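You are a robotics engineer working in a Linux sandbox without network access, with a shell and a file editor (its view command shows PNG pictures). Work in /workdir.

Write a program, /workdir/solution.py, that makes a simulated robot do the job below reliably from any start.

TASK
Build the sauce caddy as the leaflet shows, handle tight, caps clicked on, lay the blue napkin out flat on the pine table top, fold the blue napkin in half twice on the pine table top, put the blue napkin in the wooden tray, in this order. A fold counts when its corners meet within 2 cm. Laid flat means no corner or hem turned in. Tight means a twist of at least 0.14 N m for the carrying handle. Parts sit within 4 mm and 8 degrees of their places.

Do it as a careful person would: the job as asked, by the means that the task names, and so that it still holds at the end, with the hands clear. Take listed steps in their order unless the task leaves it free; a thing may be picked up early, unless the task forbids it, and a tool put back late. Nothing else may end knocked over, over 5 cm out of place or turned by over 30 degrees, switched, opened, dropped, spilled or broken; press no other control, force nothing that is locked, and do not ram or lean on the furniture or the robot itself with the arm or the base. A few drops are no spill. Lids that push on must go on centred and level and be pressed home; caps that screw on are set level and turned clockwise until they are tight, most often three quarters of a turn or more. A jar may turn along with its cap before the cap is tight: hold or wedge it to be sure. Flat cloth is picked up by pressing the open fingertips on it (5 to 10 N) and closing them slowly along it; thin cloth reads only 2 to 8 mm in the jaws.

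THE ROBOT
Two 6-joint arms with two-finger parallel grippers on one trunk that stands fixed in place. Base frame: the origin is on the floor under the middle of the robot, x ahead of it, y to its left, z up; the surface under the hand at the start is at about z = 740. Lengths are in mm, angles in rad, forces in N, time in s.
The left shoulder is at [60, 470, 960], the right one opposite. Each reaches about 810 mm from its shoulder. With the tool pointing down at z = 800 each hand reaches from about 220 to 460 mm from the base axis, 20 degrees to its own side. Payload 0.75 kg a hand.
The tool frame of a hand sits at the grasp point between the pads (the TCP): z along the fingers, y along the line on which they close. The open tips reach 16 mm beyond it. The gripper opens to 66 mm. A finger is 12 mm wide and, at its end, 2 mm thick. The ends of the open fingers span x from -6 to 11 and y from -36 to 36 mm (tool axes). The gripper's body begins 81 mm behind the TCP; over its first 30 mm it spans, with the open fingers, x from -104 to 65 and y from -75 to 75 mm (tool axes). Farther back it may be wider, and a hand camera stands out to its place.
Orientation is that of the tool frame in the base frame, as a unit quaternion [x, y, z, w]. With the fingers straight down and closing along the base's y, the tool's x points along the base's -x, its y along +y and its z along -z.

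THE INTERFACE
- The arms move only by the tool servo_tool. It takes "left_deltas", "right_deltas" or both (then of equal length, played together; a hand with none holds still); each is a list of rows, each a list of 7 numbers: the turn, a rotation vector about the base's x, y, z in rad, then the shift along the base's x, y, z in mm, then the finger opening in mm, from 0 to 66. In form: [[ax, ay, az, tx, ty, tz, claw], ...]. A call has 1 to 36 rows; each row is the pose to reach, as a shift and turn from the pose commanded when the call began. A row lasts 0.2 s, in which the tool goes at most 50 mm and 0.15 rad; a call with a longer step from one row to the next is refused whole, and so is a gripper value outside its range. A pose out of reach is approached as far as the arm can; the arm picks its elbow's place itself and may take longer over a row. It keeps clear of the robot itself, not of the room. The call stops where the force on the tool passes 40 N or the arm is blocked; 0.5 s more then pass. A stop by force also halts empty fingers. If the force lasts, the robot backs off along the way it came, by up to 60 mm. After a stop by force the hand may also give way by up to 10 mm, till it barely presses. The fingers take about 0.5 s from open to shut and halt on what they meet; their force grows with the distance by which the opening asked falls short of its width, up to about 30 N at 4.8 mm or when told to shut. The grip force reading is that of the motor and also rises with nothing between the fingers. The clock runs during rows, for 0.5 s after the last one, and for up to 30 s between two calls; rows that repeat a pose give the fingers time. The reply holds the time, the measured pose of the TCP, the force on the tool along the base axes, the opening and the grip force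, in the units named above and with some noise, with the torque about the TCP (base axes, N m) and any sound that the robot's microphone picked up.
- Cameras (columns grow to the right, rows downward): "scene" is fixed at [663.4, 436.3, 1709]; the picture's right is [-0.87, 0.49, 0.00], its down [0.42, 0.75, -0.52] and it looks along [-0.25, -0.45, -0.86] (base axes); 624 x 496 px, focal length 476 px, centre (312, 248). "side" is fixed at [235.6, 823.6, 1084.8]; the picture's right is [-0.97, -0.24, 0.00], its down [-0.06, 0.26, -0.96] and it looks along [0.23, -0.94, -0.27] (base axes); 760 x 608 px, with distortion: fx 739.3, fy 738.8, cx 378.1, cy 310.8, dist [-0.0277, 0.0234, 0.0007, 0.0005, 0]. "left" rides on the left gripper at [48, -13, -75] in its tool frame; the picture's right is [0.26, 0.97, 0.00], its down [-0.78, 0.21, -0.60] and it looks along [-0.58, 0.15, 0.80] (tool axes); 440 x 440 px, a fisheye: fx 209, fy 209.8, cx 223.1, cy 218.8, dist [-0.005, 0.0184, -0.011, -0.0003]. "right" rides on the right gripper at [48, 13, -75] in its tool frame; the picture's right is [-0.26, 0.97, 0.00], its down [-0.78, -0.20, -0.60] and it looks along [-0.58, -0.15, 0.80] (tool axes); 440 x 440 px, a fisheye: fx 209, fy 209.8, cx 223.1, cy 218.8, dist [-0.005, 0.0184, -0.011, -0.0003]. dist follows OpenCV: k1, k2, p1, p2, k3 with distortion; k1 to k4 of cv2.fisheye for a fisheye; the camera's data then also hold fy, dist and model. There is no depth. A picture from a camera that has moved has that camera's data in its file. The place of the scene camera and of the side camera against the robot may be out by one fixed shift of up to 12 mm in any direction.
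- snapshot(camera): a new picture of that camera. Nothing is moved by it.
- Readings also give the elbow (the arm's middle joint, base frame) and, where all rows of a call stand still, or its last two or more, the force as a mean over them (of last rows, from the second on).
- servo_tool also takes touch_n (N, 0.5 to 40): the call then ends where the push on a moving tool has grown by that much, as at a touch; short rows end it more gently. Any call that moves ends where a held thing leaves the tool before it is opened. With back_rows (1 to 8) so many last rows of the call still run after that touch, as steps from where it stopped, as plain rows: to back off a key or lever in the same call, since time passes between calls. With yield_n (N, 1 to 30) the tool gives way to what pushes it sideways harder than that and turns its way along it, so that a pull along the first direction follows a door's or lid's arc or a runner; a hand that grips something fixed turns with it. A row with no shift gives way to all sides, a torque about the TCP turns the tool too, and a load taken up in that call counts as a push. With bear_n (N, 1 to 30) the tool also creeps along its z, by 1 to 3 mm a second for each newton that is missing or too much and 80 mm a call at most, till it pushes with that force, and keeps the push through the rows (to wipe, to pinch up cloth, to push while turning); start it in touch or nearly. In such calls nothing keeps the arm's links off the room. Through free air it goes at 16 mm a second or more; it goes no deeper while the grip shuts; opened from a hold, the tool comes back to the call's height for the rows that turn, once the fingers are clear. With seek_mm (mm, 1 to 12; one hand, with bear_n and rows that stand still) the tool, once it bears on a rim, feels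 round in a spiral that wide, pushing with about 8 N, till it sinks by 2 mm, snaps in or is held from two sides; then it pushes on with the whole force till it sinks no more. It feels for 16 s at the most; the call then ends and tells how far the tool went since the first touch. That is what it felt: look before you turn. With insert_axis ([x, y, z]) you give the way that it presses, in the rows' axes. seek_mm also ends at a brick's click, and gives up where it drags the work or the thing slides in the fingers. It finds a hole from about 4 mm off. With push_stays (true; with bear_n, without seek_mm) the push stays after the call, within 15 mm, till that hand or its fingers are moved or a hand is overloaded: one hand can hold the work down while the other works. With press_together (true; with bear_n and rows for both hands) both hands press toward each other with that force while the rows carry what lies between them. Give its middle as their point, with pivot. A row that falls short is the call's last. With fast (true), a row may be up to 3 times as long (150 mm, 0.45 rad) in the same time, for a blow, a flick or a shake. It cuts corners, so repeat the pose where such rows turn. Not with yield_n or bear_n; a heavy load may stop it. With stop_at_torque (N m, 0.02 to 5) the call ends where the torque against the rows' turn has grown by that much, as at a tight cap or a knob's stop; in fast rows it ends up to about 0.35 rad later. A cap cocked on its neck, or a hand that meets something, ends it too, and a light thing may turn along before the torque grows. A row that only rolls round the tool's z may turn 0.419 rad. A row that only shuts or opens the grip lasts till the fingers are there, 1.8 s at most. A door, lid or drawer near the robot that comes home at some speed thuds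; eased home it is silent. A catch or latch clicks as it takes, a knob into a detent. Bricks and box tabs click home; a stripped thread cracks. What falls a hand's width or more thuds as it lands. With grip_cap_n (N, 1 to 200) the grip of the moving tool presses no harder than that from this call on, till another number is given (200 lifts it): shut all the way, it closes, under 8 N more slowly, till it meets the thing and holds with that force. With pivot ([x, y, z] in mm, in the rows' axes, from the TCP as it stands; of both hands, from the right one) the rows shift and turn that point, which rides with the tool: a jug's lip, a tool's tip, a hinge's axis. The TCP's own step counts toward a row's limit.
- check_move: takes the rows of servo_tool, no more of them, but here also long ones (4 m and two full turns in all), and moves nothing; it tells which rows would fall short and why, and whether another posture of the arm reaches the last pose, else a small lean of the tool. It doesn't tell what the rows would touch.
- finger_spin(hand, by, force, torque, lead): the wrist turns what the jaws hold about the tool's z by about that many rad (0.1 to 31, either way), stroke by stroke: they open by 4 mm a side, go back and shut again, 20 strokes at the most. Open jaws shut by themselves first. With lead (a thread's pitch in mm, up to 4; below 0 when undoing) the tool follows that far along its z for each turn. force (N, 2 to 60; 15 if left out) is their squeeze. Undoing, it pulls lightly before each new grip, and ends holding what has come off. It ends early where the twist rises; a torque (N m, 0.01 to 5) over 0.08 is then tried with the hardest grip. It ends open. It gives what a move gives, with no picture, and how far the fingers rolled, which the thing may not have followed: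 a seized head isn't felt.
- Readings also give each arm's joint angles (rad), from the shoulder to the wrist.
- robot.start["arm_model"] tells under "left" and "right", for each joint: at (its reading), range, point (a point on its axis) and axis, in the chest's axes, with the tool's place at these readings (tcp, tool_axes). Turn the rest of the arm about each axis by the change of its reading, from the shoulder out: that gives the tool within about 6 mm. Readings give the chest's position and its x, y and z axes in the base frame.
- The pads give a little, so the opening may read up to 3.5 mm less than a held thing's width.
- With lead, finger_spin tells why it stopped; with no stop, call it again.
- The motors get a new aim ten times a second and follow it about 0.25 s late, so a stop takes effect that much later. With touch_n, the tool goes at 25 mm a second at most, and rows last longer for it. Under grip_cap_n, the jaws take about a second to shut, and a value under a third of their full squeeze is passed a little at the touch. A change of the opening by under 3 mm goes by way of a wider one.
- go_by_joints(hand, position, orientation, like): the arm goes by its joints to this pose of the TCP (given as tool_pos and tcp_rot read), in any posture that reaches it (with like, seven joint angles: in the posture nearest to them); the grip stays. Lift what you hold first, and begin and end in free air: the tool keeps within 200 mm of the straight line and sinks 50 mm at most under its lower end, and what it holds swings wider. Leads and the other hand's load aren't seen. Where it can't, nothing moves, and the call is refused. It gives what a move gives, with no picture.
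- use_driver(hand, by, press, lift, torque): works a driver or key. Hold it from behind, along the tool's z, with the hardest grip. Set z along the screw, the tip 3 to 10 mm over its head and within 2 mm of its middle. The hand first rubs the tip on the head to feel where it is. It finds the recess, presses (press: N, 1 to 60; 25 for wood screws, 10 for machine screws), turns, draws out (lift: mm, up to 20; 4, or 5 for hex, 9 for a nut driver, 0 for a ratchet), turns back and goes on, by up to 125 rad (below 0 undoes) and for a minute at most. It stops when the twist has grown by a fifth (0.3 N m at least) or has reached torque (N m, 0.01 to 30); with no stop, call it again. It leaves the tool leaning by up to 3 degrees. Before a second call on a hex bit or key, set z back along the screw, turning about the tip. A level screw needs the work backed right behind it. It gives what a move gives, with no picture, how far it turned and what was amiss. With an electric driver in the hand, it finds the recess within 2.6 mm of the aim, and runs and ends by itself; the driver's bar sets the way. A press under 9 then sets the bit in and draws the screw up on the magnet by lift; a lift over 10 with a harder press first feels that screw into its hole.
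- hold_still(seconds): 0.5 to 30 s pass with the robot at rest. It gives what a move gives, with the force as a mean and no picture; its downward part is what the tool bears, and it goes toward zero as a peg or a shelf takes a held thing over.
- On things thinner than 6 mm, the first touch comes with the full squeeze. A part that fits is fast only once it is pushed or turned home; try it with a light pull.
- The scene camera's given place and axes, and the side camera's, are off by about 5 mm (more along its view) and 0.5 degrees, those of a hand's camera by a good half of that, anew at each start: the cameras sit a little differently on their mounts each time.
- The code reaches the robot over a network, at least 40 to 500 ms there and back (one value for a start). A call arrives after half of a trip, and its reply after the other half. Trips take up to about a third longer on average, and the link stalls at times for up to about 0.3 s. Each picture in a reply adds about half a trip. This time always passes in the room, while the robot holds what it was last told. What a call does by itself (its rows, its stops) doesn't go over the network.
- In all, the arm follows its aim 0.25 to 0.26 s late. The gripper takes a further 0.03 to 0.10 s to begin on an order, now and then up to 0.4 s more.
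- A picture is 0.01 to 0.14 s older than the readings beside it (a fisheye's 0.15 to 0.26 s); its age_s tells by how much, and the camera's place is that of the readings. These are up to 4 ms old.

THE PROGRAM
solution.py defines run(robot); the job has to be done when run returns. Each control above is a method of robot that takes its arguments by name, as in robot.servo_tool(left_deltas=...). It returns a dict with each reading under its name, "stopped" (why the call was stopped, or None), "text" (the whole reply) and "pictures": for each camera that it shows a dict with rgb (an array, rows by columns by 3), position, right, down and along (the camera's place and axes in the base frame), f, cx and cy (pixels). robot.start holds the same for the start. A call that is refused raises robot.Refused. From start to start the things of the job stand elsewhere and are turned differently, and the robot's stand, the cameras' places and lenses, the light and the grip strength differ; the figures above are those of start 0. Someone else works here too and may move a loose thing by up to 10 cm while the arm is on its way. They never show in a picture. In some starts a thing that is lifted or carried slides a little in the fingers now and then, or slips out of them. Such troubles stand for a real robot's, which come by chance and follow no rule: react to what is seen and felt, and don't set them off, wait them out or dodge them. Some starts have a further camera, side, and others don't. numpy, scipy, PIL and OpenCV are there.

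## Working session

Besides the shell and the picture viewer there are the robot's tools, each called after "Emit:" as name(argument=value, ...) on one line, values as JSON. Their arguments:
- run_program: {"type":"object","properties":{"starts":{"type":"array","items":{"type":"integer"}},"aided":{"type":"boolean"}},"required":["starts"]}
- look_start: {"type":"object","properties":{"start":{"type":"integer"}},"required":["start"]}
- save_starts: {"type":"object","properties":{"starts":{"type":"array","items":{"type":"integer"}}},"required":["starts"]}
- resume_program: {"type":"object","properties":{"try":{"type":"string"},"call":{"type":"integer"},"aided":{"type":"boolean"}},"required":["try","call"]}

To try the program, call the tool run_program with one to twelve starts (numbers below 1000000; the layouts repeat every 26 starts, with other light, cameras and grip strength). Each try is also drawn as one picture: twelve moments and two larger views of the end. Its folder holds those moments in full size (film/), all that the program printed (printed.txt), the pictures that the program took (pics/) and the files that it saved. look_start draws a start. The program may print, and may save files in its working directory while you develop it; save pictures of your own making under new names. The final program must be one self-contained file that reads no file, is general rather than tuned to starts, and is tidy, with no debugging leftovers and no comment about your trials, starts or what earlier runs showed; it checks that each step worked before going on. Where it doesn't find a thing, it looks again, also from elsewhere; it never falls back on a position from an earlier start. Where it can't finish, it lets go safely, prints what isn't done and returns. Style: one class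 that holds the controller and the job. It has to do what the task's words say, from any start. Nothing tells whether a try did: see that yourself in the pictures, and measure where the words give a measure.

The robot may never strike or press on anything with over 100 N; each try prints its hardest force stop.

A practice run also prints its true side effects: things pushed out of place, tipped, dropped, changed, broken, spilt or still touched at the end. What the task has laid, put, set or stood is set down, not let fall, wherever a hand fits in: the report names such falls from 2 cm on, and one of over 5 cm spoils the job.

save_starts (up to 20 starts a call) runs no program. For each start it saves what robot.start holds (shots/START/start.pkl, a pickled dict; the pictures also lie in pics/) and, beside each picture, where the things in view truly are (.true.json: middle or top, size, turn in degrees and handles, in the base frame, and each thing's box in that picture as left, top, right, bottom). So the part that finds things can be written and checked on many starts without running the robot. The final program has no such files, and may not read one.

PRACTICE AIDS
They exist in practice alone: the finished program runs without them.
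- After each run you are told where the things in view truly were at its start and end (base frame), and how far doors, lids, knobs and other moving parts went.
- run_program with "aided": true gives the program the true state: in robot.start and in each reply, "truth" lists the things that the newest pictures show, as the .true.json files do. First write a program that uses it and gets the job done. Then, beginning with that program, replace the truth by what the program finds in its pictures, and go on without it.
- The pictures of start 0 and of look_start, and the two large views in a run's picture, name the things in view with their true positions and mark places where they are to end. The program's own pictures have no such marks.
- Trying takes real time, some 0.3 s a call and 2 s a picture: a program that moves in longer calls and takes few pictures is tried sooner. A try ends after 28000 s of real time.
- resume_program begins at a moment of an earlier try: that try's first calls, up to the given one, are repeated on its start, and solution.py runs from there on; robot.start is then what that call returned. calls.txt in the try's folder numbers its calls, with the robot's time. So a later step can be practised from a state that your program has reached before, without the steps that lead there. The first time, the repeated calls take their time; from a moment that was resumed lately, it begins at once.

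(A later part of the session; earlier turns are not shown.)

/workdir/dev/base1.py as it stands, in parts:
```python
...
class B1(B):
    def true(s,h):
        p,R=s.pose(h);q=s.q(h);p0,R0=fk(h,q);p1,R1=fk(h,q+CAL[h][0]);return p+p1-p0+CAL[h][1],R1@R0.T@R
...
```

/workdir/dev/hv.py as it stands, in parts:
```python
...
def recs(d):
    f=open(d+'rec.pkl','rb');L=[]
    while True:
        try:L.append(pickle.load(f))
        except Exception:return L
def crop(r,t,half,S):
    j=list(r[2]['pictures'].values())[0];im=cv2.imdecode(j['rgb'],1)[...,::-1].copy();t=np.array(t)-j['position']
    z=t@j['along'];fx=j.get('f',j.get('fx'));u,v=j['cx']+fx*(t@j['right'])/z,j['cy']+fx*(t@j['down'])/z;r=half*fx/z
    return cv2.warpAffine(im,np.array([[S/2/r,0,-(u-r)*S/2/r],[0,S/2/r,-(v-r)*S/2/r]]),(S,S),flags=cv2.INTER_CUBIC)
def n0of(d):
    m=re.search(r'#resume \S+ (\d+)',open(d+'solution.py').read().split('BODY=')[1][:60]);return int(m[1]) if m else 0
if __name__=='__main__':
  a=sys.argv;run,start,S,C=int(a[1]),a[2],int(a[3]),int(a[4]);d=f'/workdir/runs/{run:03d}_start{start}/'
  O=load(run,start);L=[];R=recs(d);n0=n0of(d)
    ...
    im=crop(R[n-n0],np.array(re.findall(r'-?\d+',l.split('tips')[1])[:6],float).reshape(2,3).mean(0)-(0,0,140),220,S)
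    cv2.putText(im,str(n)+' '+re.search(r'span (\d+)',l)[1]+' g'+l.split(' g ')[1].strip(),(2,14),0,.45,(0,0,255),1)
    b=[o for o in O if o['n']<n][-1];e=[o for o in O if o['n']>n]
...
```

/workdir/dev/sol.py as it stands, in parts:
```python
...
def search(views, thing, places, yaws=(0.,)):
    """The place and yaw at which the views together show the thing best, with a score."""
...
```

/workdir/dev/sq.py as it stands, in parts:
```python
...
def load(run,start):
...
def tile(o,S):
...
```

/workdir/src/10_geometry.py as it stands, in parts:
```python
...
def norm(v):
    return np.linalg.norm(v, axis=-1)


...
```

View /workdir/v/a.png

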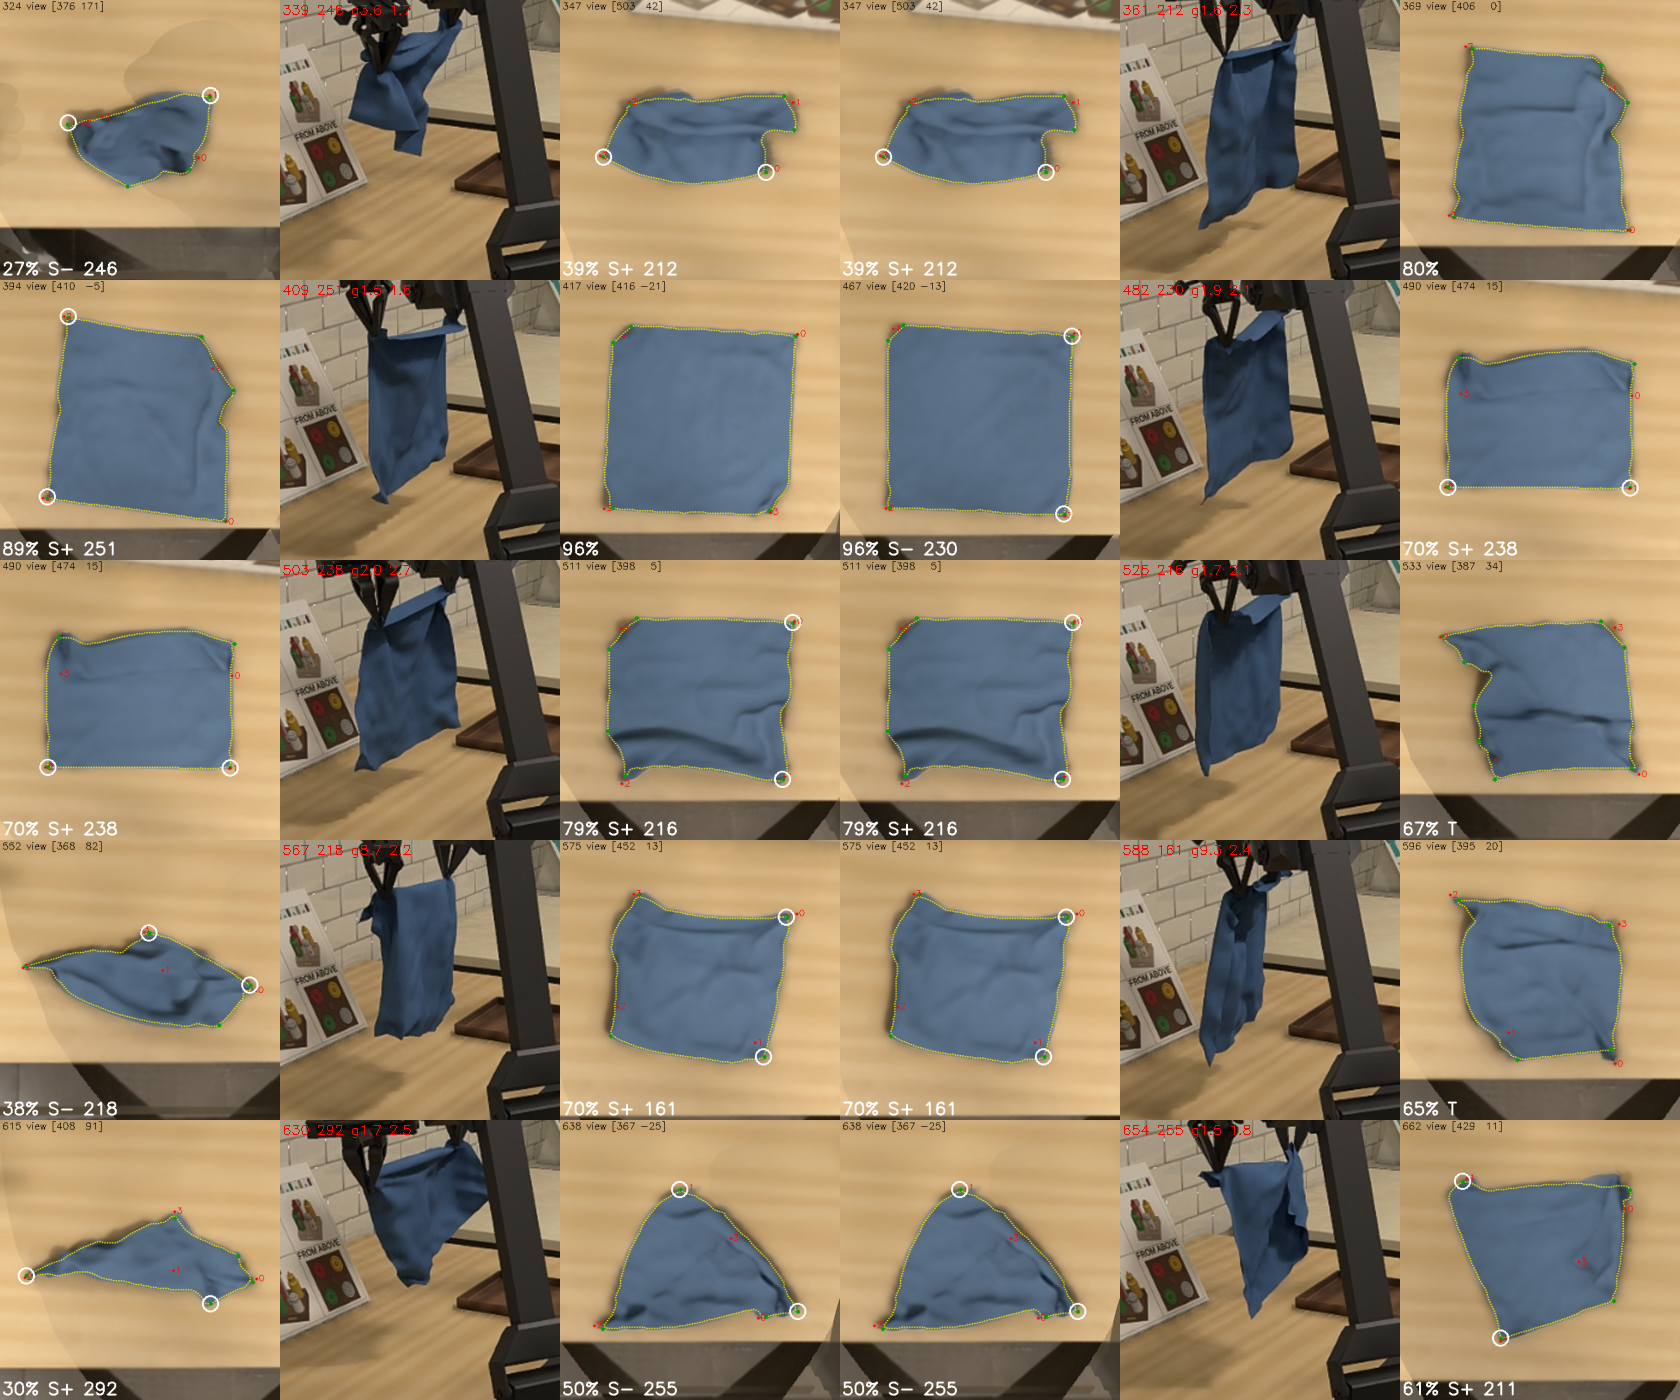

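```bash
cd /workdir/dev; cat > sp.py <<'E'
import sys,re,glob,numpy as np
from sq import load
rows=[]
for d in sorted(glob.glob('/workdir/runs/%03d_start*'%int(sys.argv[1]))):
    st=d.split('start')[1];O=load(sys.argv[1],st)
    for l in open(d+'/log.txt'):
        if m:=re.match(r'(\d+) t\d+ HANG taut (\[\[.*?\]\])',l):
            n=int(m[1]);C=np.array(eval(m[2]));T=np.array(re.findall(r'-?\d+',l.split('tips')[1])[:6],float).reshape(2,3)
            D=np.linalg.norm(C[None]-T[:,None],axis=2);k=D.argmin(1);b=[o for o in O if o['n']<n][-1];e=[o for o in O if o['n']>n]
            if e and (k[0]-k[1])%2 and D.min(1).max()<60:
                o=[i for i in range(4) if i not in k]
                rows.append((int(np.linalg.norm(T[0]-T[1])),st,n,b['act'][:2],b['open'],e[0]['open'],D.min(1).round().tolist(),'top',int(np.linalg.norm(C[k[0]]-C[k[1]])),'bot',int(np.linalg.norm(C[o[0]]-C[o[1]])),(T[:,2].mean()-C[o,2]).round().tolist(),l.split(' g ')[1].strip()))
for r in sorted(rows):print(*r)
E
python3 sp.py 51
```

```text
138 22 501 S+ 63 57 [11.0, 15.0] top 136 bot 205 [240.0, 214.0] 2.4 3.0
143 24 656 S+ 75 56 [30.0, 27.0] top 176 bot 206 [207.0, 215.0] 2.4 2.0
158 16 587 S- 23 44 [7.0, 40.0] top 199 bot 201 [156.0, 124.0] 3.7 3.2
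160 8 627 S+ 33 47 [46.0, 18.0] top 144 bot 151 [218.0, 168.0] 3.2 2.2
161 21 588 S+ 70 65 [25.0, 35.0] top 150 bot 262 [240.0, 228.0] 9.3 2.4
161 4 844 S+ 57 58 [42.0, 52.0] top 242 bot 263 [218.0, 182.0] 1.6 2.6
164 12 555 S- 31 55 [34.0, 26.0] top 204 bot 183 [222.0, 233.0] 2.1 2.3
164 24 720 S+ 48 58 [13.0, 14.0] top 175 bot 228 [214.0, 246.0] 1.9 1.8
168 19 396 S- 56 57 [23.0, 18.0] top 185 bot 192 [202.0, 237.0] 3.9 1.9
169 12 472 S+ 69 61 [29.0, 38.0] top 210 bot 253 [238.0, 224.0] 2.1 1.9
170 11 445 S- 37 58 [38.0, 50.0] top 231 bot 232 [220.0, 212.0] 1.7 2.4
175 16 545 S- 42 55 [18.0, 13.0] top 193 bot 148 [222.0, 196.0] 1.8 2.2
180 19 640 S+ 24 24 [23.0, 27.0] top 202 bot 107 [148.0, 62.0] 2.6 2.3
182 19 576 S- 26 45 [37.0, 15.0] top 198 bot 130 [95.0, 178.0] 1.9 3.2
183 11 622 S+ 37 53 [34.0, 31.0] top 229 bot 210 [258.0, 156.0] 1.9 1.6
183 17 573 S+ 61 61 [15.0, 22.0] top 198 bot 276 [212.0, 222.0] 2.6 2.4
183 4 785 S+ 49 58 [24.0, 33.0] top 196 bot 254 [220.0, 213.0] 2.0 2.1
186 19 598 S+ 45 66 [48.0, 24.0] top 227 bot 239 [238.0, 205.0] 2.1 1.5
187 4 762 S+ 33 49 [24.0, 36.0] top 205 bot 198 [224.0, 196.0] 3.3 1.3
188 17 484 S- 68 55 [53.0, 35.0] top 266 bot 244 [212.0, 208.0] 2.7 2.1
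198 17 659 S+ 69 72 [28.0, 33.0] top 240 bot 202 [264.0, 211.0] 8.8 1.9
198 22 591 S+ 63 61 [15.0, 15.0] top 203 bot 226 [218.0, 206.0] 2.2 2.2
199 11 380 S+ 46 61 [21.0, 32.0] top 197 bot 223 [207.0, 243.0] 3.4 1.7
200 12 321 S+ 33 51 [25.0, 24.0] top 226 bot 176 [226.0, 89.0] 3.4 2.0
200 8 587 S+ 59 52 [29.0, 22.0] top 236 bot 208 [234.0, 220.0] 2.3 2.4
201 24 764 S- 24 45 [26.0, 34.0] top 244 bot 170 [152.0, 158.0] 2.2 2.0
202 12 601 S- 71 71 [36.0, 12.0] top 213 bot 164 [248.0, 168.0] 2.5 1.9
202 24 324 S+ 48 84 [33.0, 44.0] top 202 bot 267 [237.0, 279.0] 2.0 1.7
203 14 546 S- 63 67 [22.0, 35.0] top 249 bot 179 [208.0, 249.0] 2.8 2.1
206 14 567 S+ 67 77 [19.0, 36.0] top 237 bot 238 [182.0, 268.0] 1.6 2.0
207 11 402 S- 61 62 [47.0, 38.0] top 234 bot 142 [154.0, 240.0] 2.6 2.2
210 14 395 S+ 88 68 [8.0, 21.0] top 215 bot 250 [262.0, 206.0] 1.3 2.3
211 12 624 S+ 71 77 [25.0, 17.0] top 247 bot 260 [224.0, 240.0] 1.7 1.8
211 14 348 S+ 43 75 [32.0, 33.0] top 258 bot 274 [236.0, 223.0] 2.0 2.0
211 21 676 S+ 61 66 [33.0, 22.0] top 262 bot 226 [240.0, 246.0] 1.8 2.1
212 21 361 S+ 39 80 [22.0, 39.0] top 258 bot 256 [251.0, 255.0] 1.6 2.3
214 14 524 S+ 59 63 [39.0, 29.0] top 219 bot 256 [246.0, 210.0] 2.5 1.8
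214 24 635 S- 48 75 [43.0, 35.0] top 246 bot 240 [195.0, 217.0] 2.0 2.2
215 11 494 S- 66 66 [21.0, 31.0] top 263 bot 224 [168.0, 197.0] 2.2 2.5
216 21 525 S+ 79 67 [8.0, 24.0] top 224 bot 269 [218.0, 228.0] 1.7 2.1
217 19 529 S+ 48 67 [26.0, 34.0] top 258 bot 248 [256.0, 213.0] 2.1 1.7
217 22 333 S+ 63 63 [25.0, 29.0] top 251 bot 261 [236.0, 243.0] 1.9 2.2
218 21 567 S- 38 70 [57.0, 39.0] top 277 bot 177 [211.0, 208.0] 8.7 2.2
220 17 549 S- 48 61 [33.0, 25.0] top 260 bot 255 [238.0, 214.0] 2.1 2.3
220 22 374 S+ 32 65 [25.0, 20.0] top 246 bot 261 [224.0, 226.0] 2.1 2.2
222 22 480 S+ 41 63 [29.0, 22.0] top 263 bot 232 [206.0, 188.0] 3.0 2.8
224 17 380 S+ 72 64 [31.0, 53.0] top 268 bot 189 [194.0, 237.0] 2.2 2.1
225 11 470 S+ 58 66 [24.0, 17.0] top 239 bot 275 [184.0, 230.0] 2.1 2.8
226 1 402 S- 39 90 [26.0, 31.0] top 268 bot 237 [252.0, 248.0] 2.5 1.8
226 14 501 S- 50 59 [25.0, 17.0] top 256 bot 230 [212.0, 190.0] 2.2 1.7
227 4 381 S- 55 62 [26.0, 21.0] top 261 bot 249 [230.0, 216.0] 1.7 1.8
229 14 615 S- 85 64 [7.0, 27.0] top 219 bot 246 [186.0, 202.0] 2.4 1.6
229 16 358 S- 68 84 [25.0, 24.0] top 243 bot 225 [202.0, 265.0] 1.8 2.0
230 21 482 S- 96 70 [13.0, 31.0] top 250 bot 274 [232.0, 244.0] 1.9 2.1
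230 24 832 S- 43 69 [25.0, 8.0] top 232 bot 239 [209.0, 186.0] 2.0 2.2
235 17 636 S- 59 69 [15.0, 26.0] top 273 bot 207 [247.0, 183.0] 2.1 2.3
237 16 336 S+ 52 68 [30.0, 51.0] top 236 bot 181 [234.0, 168.0] 1.6 1.9
238 12 579 S+ 55 71 [15.0, 11.0] top 252 bot 266 [249.0, 164.0] 2.2 0.8
238 21 503 S+ 70 79 [32.0, 11.0] top 269 bot 275 [230.0, 234.0] 2.0 2.7
239 17 444 S- 52 68 [28.0, 26.0] top 274 bot 250 [232.0, 204.0] 2.1 2.2
243 16 482 S+ 87 55 [35.0, 24.0] top 275 bot 250 [248.0, 194.0] 2.1 2.0
245 14 436 S- 30 44 [33.0, 21.0] top 287 bot 195 [-16.0, 140.0] 1.9 2.8
246 16 435 S+ 94 81 [27.0, 28.0] top 251 bot 281 [232.0, 250.0] 1.9 1.8
246 21 339 S- 27 39 [39.0, 40.0] top 258 bot 191 [177.0, 82.0] 3.6 1.7
246 24 855 S+ 69 65 [33.0, 19.0] top 257 bot 235 [179.0, 209.0] 2.1 2.2
247 4 359 S+ 43 55 [16.0, 47.0] top 227 bot 120 [109.0, 192.0] 2.0 2.6
247 4 404 S+ 62 89 [13.0, 30.0] top 264 bot 262 [246.0, 218.0] 2.2 1.9
251 21 409 S+ 89 96 [21.0, 13.0] top 246 bot 274 [252.0, 240.0] 1.5 1.6
255 21 654 S- 50 61 [32.0, 24.0] top 247 bot 180 [212.0, 60.0] 1.5 1.8
262 17 356 S+ 47 72 [24.0, 15.0] top 278 bot 240 [190.0, 250.0] 1.9 7.7
271 17 614 S+ 47 59 [26.0, 59.0] top 281 bot 213 [213.0, 85.0] 2.0 2.5
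```

```bash
cd /workdir/dev; cat > hw.py <<'E'
"""hw.py run size cols start:n ..."""
import sys,re,cv2,numpy as np
from hv import *
a=sys.argv;run,S,C=int(a[1]),int(a[2]),int(a[3]);L=[]
for x in a[4:]:
    start,n=x.split(':');n=int(n);d=f'/workdir/runs/{run:03d}_start{start}/';O=load(run,start);R=recs(d);n0=n0of(d)
    l=[l for l in open(d+'log.txt') if re.match(rf'{n} t\d+ HANG',l)][0]
    im=crop(R[n-n0],np.array(re.findall(r'-?\d+',l.split('tips')[1])[:6],float).reshape(2,3).mean(0)-(0,0,120),190,S)
    cv2.putText(im,x+' '+re.search(r'span (\d+)',l)[1]+' g'+l.split(' g ')[1].strip(),(2,14),0,.45,(0,0,255),1)
    b=[o for o in O if o['n']<n][-1];e=[o for o in O if o['n']>n]
    L+=[np.hstack([tile(b,S),im,tile(e[0],S) if e else im*0])]
L+=[L[0]*0]*(-len(L)%C)
cv2.imwrite('/workdir/v/a.png',np.vstack([np.hstack(L[i:i+C]) for i in range(0,len(L),C)]))
E
python3 hw.py 51 290 2 22:501 24:656 24:720 16:545 17:573 14:395 16:482 14:615; W=220 ./lg 51 22 490 502
```

```text
490 t1147 = hover True
490 t1147 > pinch ({left:rec,right:rec})
491 t1149 settle 1 [-0.4 0.7 0.4] [0.2 -0.3 -0.3]
492 t1150 settle 1 [0.7 -1.1 0.6] [0.2 -0.3 0.2]
497 t1165 = pinch True
497 t1165 > spread (1)
499 t1172 < {} ['left hand out of reach, approached as far as the arm can: row 25 (row 25: the arm is stretched; short by 5.0 mm and 0.035 rad)']
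500 t1174 < {'bear_n': 3} ['left hand out of reach, approached as far as the arm can: row 3 (row 3: joint 3 at its end (1 is at the shoulder); short by 0.0 mm and 0.0 rad)']
501 t1174 HANG taut [[453, 92, 841], [423, 79, 1069], [398, -55, 1082], [433, -111, 866]] [] tips [432. 74. 1073.] [410. -62. 1088.] span 138.9 Fy -4.8 -0.9 g 2.4 3.0
```

View /workdir/v/a.png

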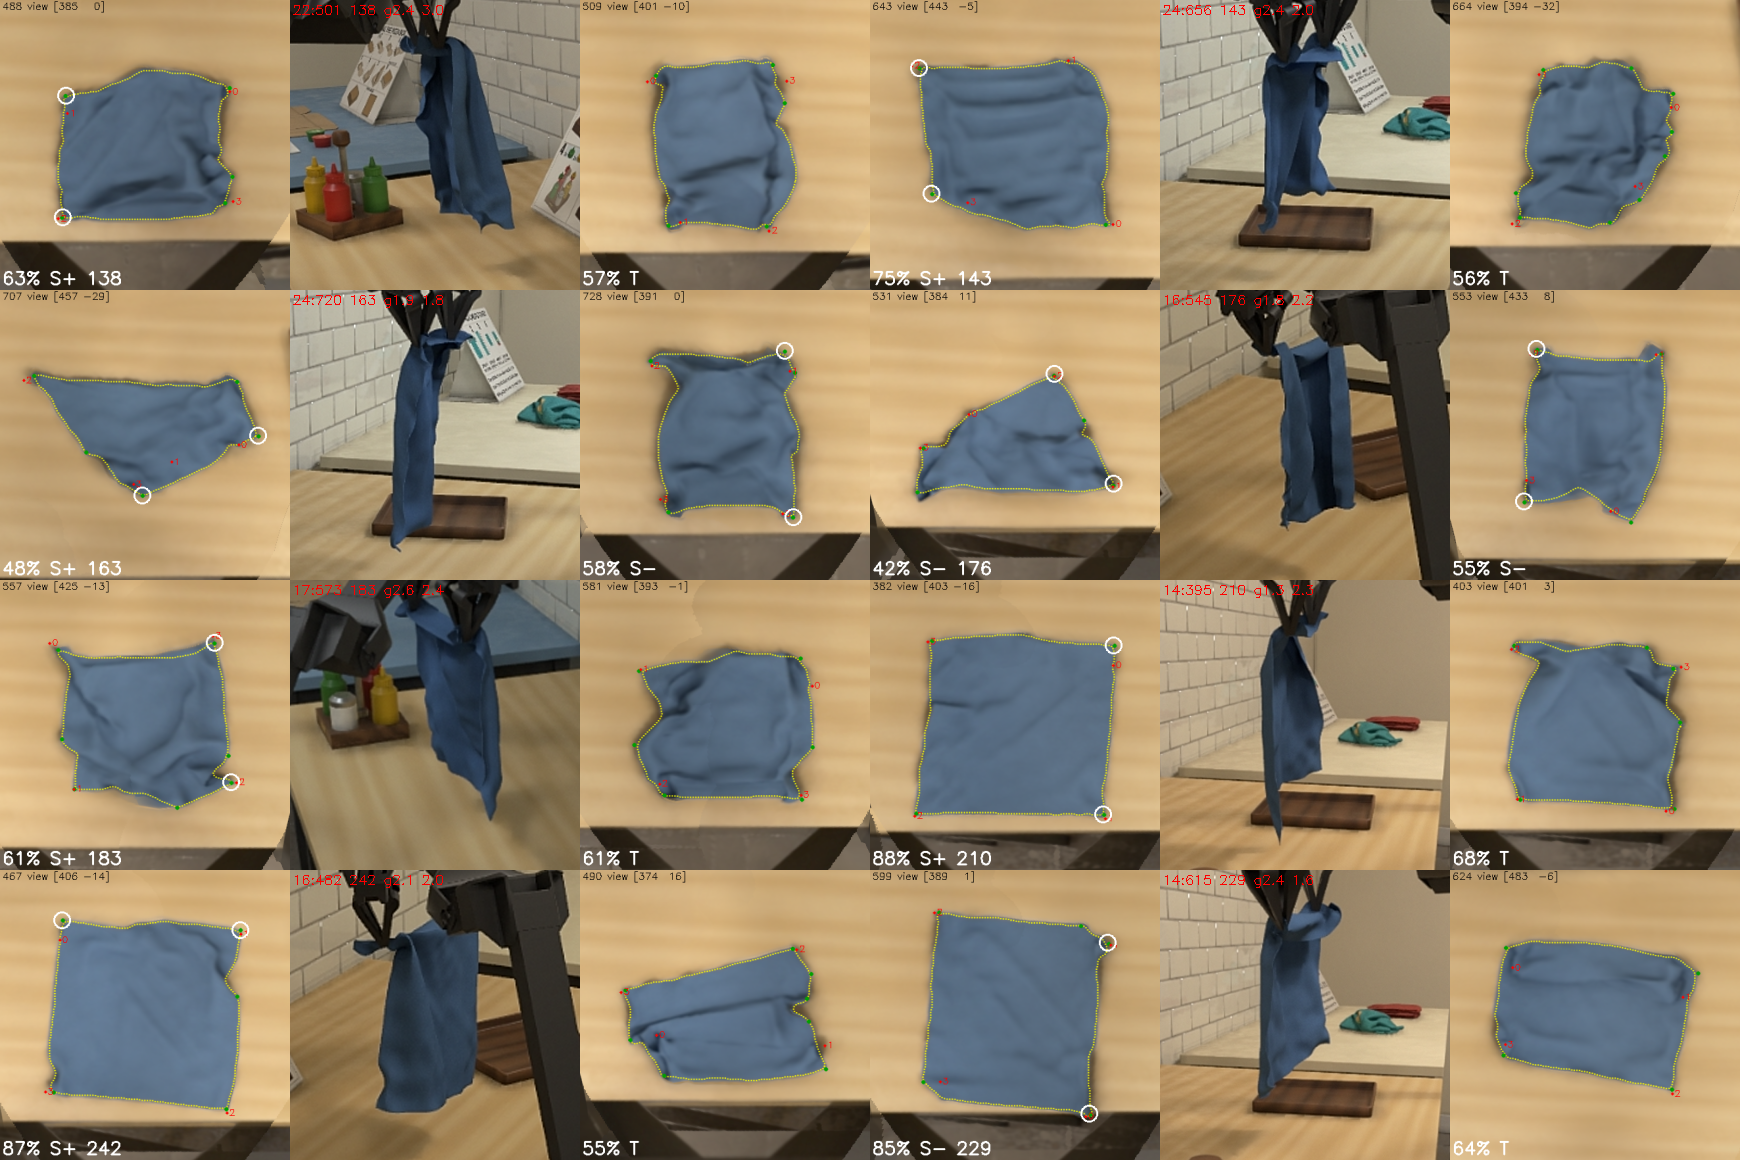

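```bash
cd /workdir/dev; cat > lay.py <<'E'
import json,glob,pickle,numpy as np
for s in range(40):
    T={}
    for f in glob.glob(f'/workdir/shots/{s}/pics/*.true.json')+glob.glob(f'/workdir/shots/{s}/*.true.json'):
        j=json.load(open(f));j=j if isinstance(j,list) else j.get('things',j)
        for t in j:T[t['name']]=t
    st=pickle.load(open(f'/workdir/shots/{s}/start.pkl','rb'))
    P=[t['centre'] for n,t in T.items() if any(k in n for k in('bottle','cap','salt','handle'))]
    tb=T['pine table top']['centre'];b=min(0,tb[1]+130)
    print(s,'side' in st['pictures'],st['left_tool_pos'][0],'table',tb[:2],'parts',round(min(p[1] for p in P)-b),'caddy',round(T['sauce caddy']['centre'][1]-b),'tray',round(T['wooden tray']['centre'][1]-b))
print(T['blue napkin'])
E
python3 lay.py; cat ../src/60_seeing.py | sed -n 1,140p
```

```text
    # ------------------------------------------------------------ seeing

    @staticmethod
    def camera_pose(picture):
        left, _, right = np.linalg.svd(np.transpose([picture[k] for k in ('right', 'down', 'along')]))
        return np.array(picture['position'], float), left @ right

    def look(self, name):
        """Takes a picture; the view's pose follows the calibration."""
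        picture = self.call('snapshot', camera=name)['pictures'][name]
        camera, rgb = self.cameras[name], np.asarray(picture['rgb'])
        if camera.pine is None:
            camera.pine = pine_colour(rgb)
        view = Record(
            name=name, fisheye=picture.get('model') == 'fisheye',
            focal=np.array([picture['f'], picture.get('fy', picture['f'])]),
            centre=np.array([picture['cx'], picture['cy']]),
            dist=np.array(picture.get('dist', [0] * 5), float),
            smooth=cv2.GaussianBlur(rgb, (0, 0), .7), maps=colour_maps(rgb, camera.pine),
            free=np.full(rgb.shape[:2], 255, np.uint8))
        if name in HANDS:
            joints = inverse(name, *compose(self.camera_pose(picture), invert(camera.mount)),
                             self.joints(name)[3])
            flex = unknown([.001] * 3 + [.3] * 3)
            view.unknowns = [camera.error, self.arms[name].error, flex]
            view.hand = Record(unknowns=view.unknowns[1:], gap=self.gap(name),
                               pose=lambda: displaced(self.tool(name, joints), flex.value))
            view.pose = lambda: displaced(compose(view.hand.pose(), camera.mount), camera.error.value)
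        else:
            view.unknowns = [camera.error]
            view.pose = lambda: displaced(camera.mount, camera.error.value)
        self.refresh(view)
        return view

    def refresh(self, view):
        """Brings a view's pose up to date; masks the hand's own fingers and the leaflet's print."""
        view.pos, view.rot = view.pose()
        view.free[:] = 0 if view.name in HANDS else 255
        if view.name in HANDS:
            pos, rot = view.hand.pos, view.hand.rot = view.hand.pose()
            cv2.circle(view.free, view.centre.astype(int).tolist(), int(1.08 * view.focal[0]), 255, -1)
            view.free[int(view.centre[1] + .65 * view.focal[1]):] = 0
            for piece in finger_pieces(view.hand.gap):
                blank_out(view.free, project(view, piece @ rot.T + pos), 2)
        view.open = np.minimum(view.free, 255 - view.maps['dark'])
        view.real = view.open.copy()
        leaflet = self.things['leaflet']
        if leaflet.pos is not None:
            slope = np.array([LEAFLET_LEAN, 0, LEAFLET_HEIGHT])
            face = np.array([[slope * t + (0, y * (LEAFLET_HALF + 5), 0) for y in np.linspace(-1, 1, 7)]
                             for t in np.linspace(0, 1, 5)]) @ leaflet.rot.T + leaflet.pos
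            for i, k in product(range(4), range(6)):
                patch = face[i:i + 2, k:k + 2].reshape(4, 3)
                if ((patch - view.pos) @ view.rot[:, 2]).min() > 0:
                    blank_out(view.real, project(view, patch), 1)

    def add_thing(self, name, kind, colour, base=None, offset=()):
        self.things[name] = Record(name=name, kind=kind, colour=colour, pos=None, rot=np.eye(3),
                                   base=self.things.get(base), offset=np.array(offset, float),
                                   fitted=False, fall=0.)

    def scan(self, views, thing, near=None, radius=0.):
        """Searches for a standing thing, near a place or all over the table; gives score and pose."""
        coarse = {'table': 30, 'leaflet': 16, 'tray': 12, 'caddy': 10}.get(thing.kind, 6)
        yaws = {'leaflet': np.arange(-.35, .36, .07), 'tray': np.arange(8) * np.pi / 16,
                'caddy': np.arange(8) * np.pi / 16}.get(thing.kind, [0.])
        if near is not None:
            places = grid(at_height(near, TABLE), radius, radius, coarse)
        elif thing.kind == 'table':
            places = grid((570, 0, TABLE), 150, 390, coarse)
        elif thing.kind == 'leaflet':
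            places = grid(self.things['table'].pos + (80, 0, 0), 112, 496, coarse)
        else:
            places = grid(self.things['table'].pos, *BOX['table'][:2], coarse)
        if thing.kind not in ('table', 'leaflet') and self.things['leaflet'].pos is not None:
            local = (places - self.things['leaflet'].pos) @ self.things['leaflet'].rot
            places = places[(local[:, 0] < 0) | (abs(local[:, 1]) > LEAFLET_HALF)]
        _, pos, yaw = search(views, thing, places, yaws)
        score, pos, yaw = search(views, thing, grid(pos, coarse, coarse, coarse / 4),
                                 yaw + np.linspace(-.09, .09, 7) if len(yaws) > 1 else yaws)
        return score, (pos, rot_z(yaw))

    def find_all(self, views):
        for thing in self.things.values():
            thing.score, pose = self.scan(views, thing)
            thing.pos, thing.rot = pose if thing.score > .25 or thing.kind == 'table' else (None, pose[1])
            if thing.kind == 'leaflet':
                for view in views:
                    self.refresh(view)

    def calibrate(self, views, sightings, noise):
        """Fits the arms, the cameras and the things' places to what has been seen."""
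        blocks = {id(block): block for view in views for block in view.unknowns}
        places = [loosen(thing, on_table(thing))
                  for thing in self.things.values() if thing.pos is not None]
        adjust(sightings, [*blocks.values(), *places], noise)
        for view in views:
            self.refresh(view)

    def spot(self, views, radius):
        """Rough sightings of the things' middles, for as long as the cameras are far off."""
        sightings = []
        for view, thing in product(views, self.things.values()):
            if thing.pos is not None and thing.kind not in ('table', 'leaflet'):
                score, (pos, _) = self.scan([view], thing, thing.pos, radius)
                middle = UP * template(thing)[0][0, 2]
                if score > .5:
                    sightings.append(Record(view=view, thing=thing, points=np.array([middle] * 2),
                                            pixels=project(view, pos + middle), across=np.eye(2)))
        return sightings

    @staticmethod
    def edges(view, thing, reach):
        eye = (view.pos - thing.pos) @ thing.rot
        return [trace(view, thing, edge, reach) for edge in outlines(thing, eye) if len(edge[0])]

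    @staticmethod
    def finger_edges(view, reach):
        sightings = []
        for side, (outward, tip, root) in product((-1, 1), FINGER_EDGES):
            points = (np.linspace(tip, root, 24) + (0, view.hand.gap / 2, 0)) * (1, side, 1)
            tangents = np.tile(unit(points[1] - points[0]), (len(points), 1))
            normals = np.tile((0., side * outward, 0.), (len(points), 1))
            sightings.append(trace(view, view.hand, (points, tangents, normals, 'finger'), reach))
        return sightings

    def list_things(self):
        self.add_thing('table', 'table', 'pine')
        self.add_thing('leaflet', 'leaflet', 'white')
        self.add_thing('tray', 'tray', 'brown')
        self.add_thing('caddy', 'caddy', 'brown')
        self.add_thing('handle', 'handle', 'brown', 'caddy', UP * BOX['caddy'][2])
        wells = {colour: (x * WELL_OFFSET, y * WELL_OFFSET, WELL_FLOOR) for colour, (x, y) in WELL_OF.items()}
        self.add_thing('salt', 'salt', 'white', 'caddy', wells['white'])
        for colour in SAUCES:
            self.add_thing(colour + ' bottle', 'bottle', colour, 'caddy', wells[colour])
            self.add_thing(colour + ' cap', 'cap', colour, colour + ' bottle', UP * CAP_SEAT)

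    def survey(self):
        """Looks the table over, finds the things and calibrates both arms against them."""Traceback (most recent call last):
  File "/workdir/dev/lay.py", line 9, in <module>
    tb=T['pine table top']['centre'];b=min(0,tb[1]+130)
       ~~~~~~~~~~~~~~~~~~~^^^^^^^^^^
KeyError: 'centre'
```

```bash
cd /workdir/dev; sed -i "s/tb=T\['pine table top'\]\['centre'\]/tb=T['pine table top'].get('top',T['pine table top'].get('top_centre'))/" lay.py; python3 - <<'E'
import json,glob
j=json.load(open(glob.glob('/workdir/shots/0/**/*scene.true.json',recursive=True)[0]))
j=j if isinstance(j,list) else j['things']
for t in j:
    if 'table' in t['name'] or 'napkin' in t['name']:print(t)
E
python3 lay.py; sed -n 140,290p ../src/60_seeing.py
```

```text
{'name': 'blue napkin', 'centre': [478.0, -108.0, 759.0], 'corners': [[419.0, -28.0, 751.0], [418.0, -180.0, 744.0], [534.0, -147.0, 753.0], [523.0, -6.0, 748.0]], 'top_z': 801.0, 'own_corners': [[446.0, -89.0, 741.0], [471.0, -203.0, 743.0], [496.0, -9.0, 759.0], [458.0, -22.0, 740.0]], 'lies_open': 0.22, 'box': [235, 220, 302, 294]}
{'name': 'pine table top', 'top': [590.0, -100.0, 740.0], 'size': [1380.0, 680.0], 'yaw': 90.0}
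0 True 328.2 table [590.0, -100.0] parts -396 caddy 265 tray -430
1 True 347.9 table [590.0, -200.0] parts -302 caddy 81 tray -394
2 True 327.5 table [540.0, -100.0] parts -321 caddy 157 tray -493
3 True 377.0 table [590.0, -100.0] parts -366 caddy 313 tray -366
        """Looks the table over, finds the things and calibrates both arms against them."""
        self.list_things()
        self.follow({hand: self.swing(hand, self.rest_pose(hand)) for hand in HANDS})
        fixed = self.overview()
        views = fixed + self.sweep()
        self.work_out(fixed, views)
        self.find_heap(views)
        self.find_plate(views)
        self.bench = self.choose_bench()

    def overview(self):
        """The fixed cameras' views, with the arms out of the way."""
        for hand in HANDS:
            self.park(hand)
        return [self.look(name) for name in self.cameras if name not in HANDS]

    def sweep(self):
        """Views from the empty hands, from all round the table."""
        views = []
        for index in range(len(SURVEY)):
            tracks = {}
            for hand in self.empty_hands():
                mirror = np.array([1, SIDE[hand], 1, 1, SIDE[hand], SIDE[hand]])
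                station = SURVEY[index if hand == 'left' else index - len(SURVEY) // 2]
                pos, spot, heading = np.split(mirror * station, [3, 5])
                tracks[hand] = self.swing(hand, (pos, aimed(at_height(spot, TABLE) - pos, heading[0])))
                self.arms[hand].gap = OPEN if index % 3 != 1 else 40.
            self.follow(tracks, rest=2)
            views += [self.look(hand) for hand in tracks]
        return views

    def locate(self, thing):
        """Searches the whole table for a thing that is not where it was."""
        views, rot = self.overview(), thing.rot if thing.kind in BOX else np.eye(3)
        for again in (True, False):
            thing.pos, thing.fall = None, 0.
            score, (thing.pos, turned) = self.scan([self.isolate(view, thing) for view in views], thing)
            thing.rot = least_turned(turned, rot)
            if score > .12:
                close = self.look_at(thing.pos, grid(thing.pos + UP * 290, 180, 180, 90))
                if thing.kind in BOX:
                    if self.recheck(close or views, thing):
                        return
                elif self.examine(close or views, thing, 130) > .25:
                    middle = hull_points(thing).mean(0)
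                    close += self.look_at(middle, middle + np.vstack([ring(120, 160, 12), ring(170, 230, 12)]))
                    if self.examine(close or views, thing, 60) > .35:
                        return
            if again:
                views = self.overview() + self.sweep()
        thing.pos = None
        raise RuntimeError(f'the {thing.name} is not to be found')

    def examine(self, views, thing, radius):
        """Finds out whether a part stands or has fallen over, and just where; gives how sure that is."""
        near, thing.pos = at_height(hull_points(thing).mean(0), TABLE), None
        masked, fits = [self.isolate(view, thing) for view in views], []
        for thing.fall, yaw in [(0., 0.), *product(FALLS[thing.kind], np.arange(20) * np.pi / 10)]:
            foot = near - rot_z(yaw)[:, 0] * np.sin(thing.fall) * PROFILE[thing.kind][-1][1] / 2
            score, place, _ = search(masked, thing, grid(foot, radius, radius, 5), [yaw])
            thing.pos, thing.rot = resting(thing, place, yaw)
            share = self.measure(views, thing, on_table(thing), reaches=(12, 7, 4, 2)) if score > 0 else 0
            fits.append((.7 * share + .3 * score + .05 * (not thing.fall), thing.pos, thing.rot, thing.fall))
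        sureness, thing.pos, thing.rot, thing.fall = max(fits, key=lambda fit: fit[0])
        return sureness

    def work_out(self, fixed, views):
        def fingers(reach):
            return [s for view in views[len(fixed):] for s in self.finger_edges(view, reach)]

        for reach in (22, 14, 8, 4):
            self.calibrate(views, fingers(reach), reach)
        for evidence, radius, noise in ((fixed, 96, 6.), (views, 36, 3.)):
            self.find_all(evidence)
            self.calibrate(views, self.spot(views, radius) + fingers(4), noise)
        for reaches in ((8, 6, 4), (5, 3, 2, 2)):
            self.find_all(views)
            marks = [thing for thing in self.things.values()
                     if thing.pos is not None and thing.kind not in ('leaflet', 'salt', 'handle')]
            for reach in reaches:
                found = [s for view, thing in product(views, marks) for s in self.edges(view, thing, reach)]
                self.calibrate(views, found + fingers(reach), .4 * reach)
        self.find_all(views)
        for thing in self.things.values():
            if thing.pos is not None and thing.kind != 'leaflet':
                self.measure(views, thing, on_table(thing))

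    def measure(self, views, thing, sigma, frame=None, reaches=(8, 5, 3, 2, 2)):
        """Fits a thing, with all that is fitted to it, to its edges; gives the share found in place."""
        change, parts = loosen(thing, sigma, frame), {thing.name: thing}
        for part in self.things.values():
            if part.fitted and part.base.name in parts:
                parts[part.name] = part
                part.unknowns = [change]
                part.pose = lambda part=part: compose(part.base.pose(), (part.offset, np.eye(3)))
                part.pos, part.rot = part.pose()
        sights = [(self.isolate(view, part), part) for view, part in product(views, parts.values())]
        for reach in reaches:
            sightings = [s for view, part in sights for s in self.edges(view, part, reach)]
            adjust(sightings, [change], .5 * reach)
        found = sum((abs(misfit(s)) < 1.2).sum() for s in sightings)
        return found / (sum(s.expected for s in sightings) + 5)

    def isolate(self, view, thing):
        """A copy of the view in which things that hide this one, or look like it, are masked."""
        view = Record(**{**vars(view), 'free': view.free.copy()})
        for other in self.things.values():
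            if other is thing or other.pos is None or other.kind in ('table', 'leaflet'):
                continue
            hull = hull_points(other)
            alike = other.colour == thing.colour and thing.kind != 'handle'
            hides = other.kind in PROFILE and (
                thing.pos is None or thing.kind not in PROFILE or other.pos[2] > thing.pos[2] + 60
                or (hull[:, 2].max() > thing.pos[2]
                    and norm((other.pos - view.pos)[:2]) < norm((thing.pos - view.pos)[:2])))
            if (alike or hides) and ((hull - view.pos) @ view.rot[:, 2]).min() > 0:
                blank_out(view.free, project(view, hull), 2)
        view.open, view.real = np.minimum(view.open, view.free), np.minimum(view.real, view.free)
        return view

    def recheck(self, views, thing):
        """Measures a thing on the table anew, even if it was moved; tells whether it is seen."""
        pos, rot = thing.pos, thing.rot
        fits = [(.4, pos, rot), (self.measure(views, thing, on_table(thing)) + .1, thing.pos, thing.rot)]
        if fits[1][0] < .6 and not thing.fall:
            thing.pos = None
            score, (thing.pos, turned) = self.scan([self.isolate(view, thing) for view in views],
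                                                   thing, pos, 130)
            thing.rot = least_turned(turned, rot)
            if score > .25:
                fits.append((self.measure(views, thing, on_table(thing)), thing.pos, thing.rot))
        share, thing.pos, thing.rot = max(fits, key=lambda fit: fit[0])
        self.follow_up()
        return share > .4

    def find_heap(self, views):
        """The space that the napkin fills, as points."""
        table = self.things['table']
        points = np.vstack([grid(table.pos + UP * z, *BOX['table'][:2], 10) for z in range(2, 70, 12)])
        blue, seen = np.zeros((2, len(points)))
        for view in views:
            pixels = project(view, points)
            visible = sample(view.real, pixels)
            blue += visible * sample(view.maps['blue'], pixels)
            seen += visible
        self.heap = points[blue > .8 * seen + .3]
        self.napkin = self.heap.mean(0) if len(self.heap) else table.pos
Traceback (most recent call last):
  File "/workdir/dev/lay.py", line 10, in <module>
    print(s,'side' in st['pictures'],st['left_tool_pos'][0],'table',tb[:2],'parts',round(min(p[1] for p in P)-b),'caddy',round(T['sauce caddy']['centre'][1]-b),'tray',round(T['wooden tray']['centre'][1]-b))
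                                                                                                                                                                             ~^^^^^^^^^^^^^^^
KeyError: 'wooden tray'
```

```bash
cd /workdir/dev; cat > lay.py <<'E'
import json,glob,pickle,numpy as np
for s in range(26):
    T={}
    for f in glob.glob(f'/workdir/shots/{s}/**/*.true.json',recursive=True)+glob.glob(f'/workdir/shots/{s+26}/**/*.true.json',recursive=True):
        j=json.load(open(f));j=j if isinstance(j,list) else j.get('things',j)
        for t in j:T[t['name']]=t
    tb=T['pine table top']['top'];b=min(0,tb[1]+130)
    P=[(n.split()[-1],int(t['centre'][0]),int(t['centre'][1]-b)) for n,t in T.items() if any(k in n for k in('bottle','cap','salt','handle','caddy','napkin'))]
    print(s,tb[:2],len(P),[p for p in P if abs(p[2])<230])
E
python3 lay.py
```

```text
0 [590.0, -100.0] 10 [('bottle', 547, 212), ('bottle', 523, 109), ('handle', 587, -167), ('cap', 348, -31), ('cap', 612, -5), ('napkin', 478, -108)]
1 [590.0, -200.0] 10 [('caddy', 386, 81), ('bottle', 558, -29), ('bottle', 623, 15), ('handle', 342, -213), ('cap', 577, 188), ('cap', 301, -79), ('napkin', 463, -107)]
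2 [540.0, -100.0] 10 [('caddy', 417, 157), ('bottle', 571, 2), ('bottle', 280, 23), ('handle', 475, 19), ('cap', 266, 206), ('cap', 579, 181), ('napkin', 418, -34)]
3 [590.0, -100.0] 10 [('bottle', 557, -1), ('bottle', 494, 93), ('handle', 529, -193), ('cap', 380, 93), ('cap', 623, -77), ('cap', 415, 40), ('napkin', 456, -153)]
4 [540.0, -50.0] 10 [('bottle', 309, 68), ('bottle', 285, 157), ('handle', 546, -118), ('cap', 389, 86), ('napkin', 427, -75)]
5 [540.0, -50.0] 10 [('caddy', 414, 178), ('bottle', 284, 174), ('shaker', 559, -157), ('handle', 511, -81), ('cap', 563, 141), ('napkin', 454, -26)]
6 [590.0, 0.0] 10 [('caddy', 332, 147), ('shaker', 458, -160), ('handle', 676, -158), ('cap', 642, 122), ('cap', 588, -18), ('napkin', 461, 52)]
7 [590.0, -100.0] 10 [('bottle', 416, 43), ('bottle', 578, -65), ('bottle', 323, 43), ('cap', 594, 40), ('cap', 357, -39), ('cap', 488, 160), ('napkin', 470, -105)]
8 [590.0, 0.0] 10 [('caddy', 387, 189), ('cap', 573, -16), ('napkin', 447, -52)]
9 [590.0, -100.0] 10 [('caddy', 368, 109), ('bottle', 550, 12), ('cap', 531, 135), ('napkin', 476, -124)]
10 [540.0, -50.0] 10 [('bottle', 378, 121), ('bottle', 534, 43), ('shaker', 520, -180), ('handle', 414, -179), ('cap', 447, 205), ('cap', 535, -76), ('napkin', 373, -81)]
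11 [590.0, -100.0] 10 [('caddy', 378, 71), ('bottle', 521, 52), ('handle', 645, -218), ('cap', 589, 31), ('napkin', 507, -166)]
12 [590.0, -100.0] 10 [('bottle', 612, 162), ('handle', 568, -152), ('cap', 363, -67), ('cap', 518, 54), ('cap', 568, -37), ('napkin', 478, -91)]
13 [590.0, -50.0] 10 [('caddy', 386, 182), ('bottle', 573, -59), ('bottle', 619, 74), ('shaker', 418, -170), ('cap', 533, 42), ('cap', 528, 172), ('napkin', 450, -38)]
14 [590.0, 0.0] 10 [('bottle', 310, 147), ('shaker', 577, -10), ('handle', 319, -113), ('cap', 528, 206), ('cap', 529, 97), ('napkin', 485, -38)]Traceback (most recent call last):
  File "/workdir/dev/lay.py", line 7, in <module>
    tb=T['pine table top']['top'];b=min(0,tb[1]+130)
       ~^^^^^^^^^^^^^^^^^^
KeyError: 'pine table top'
```

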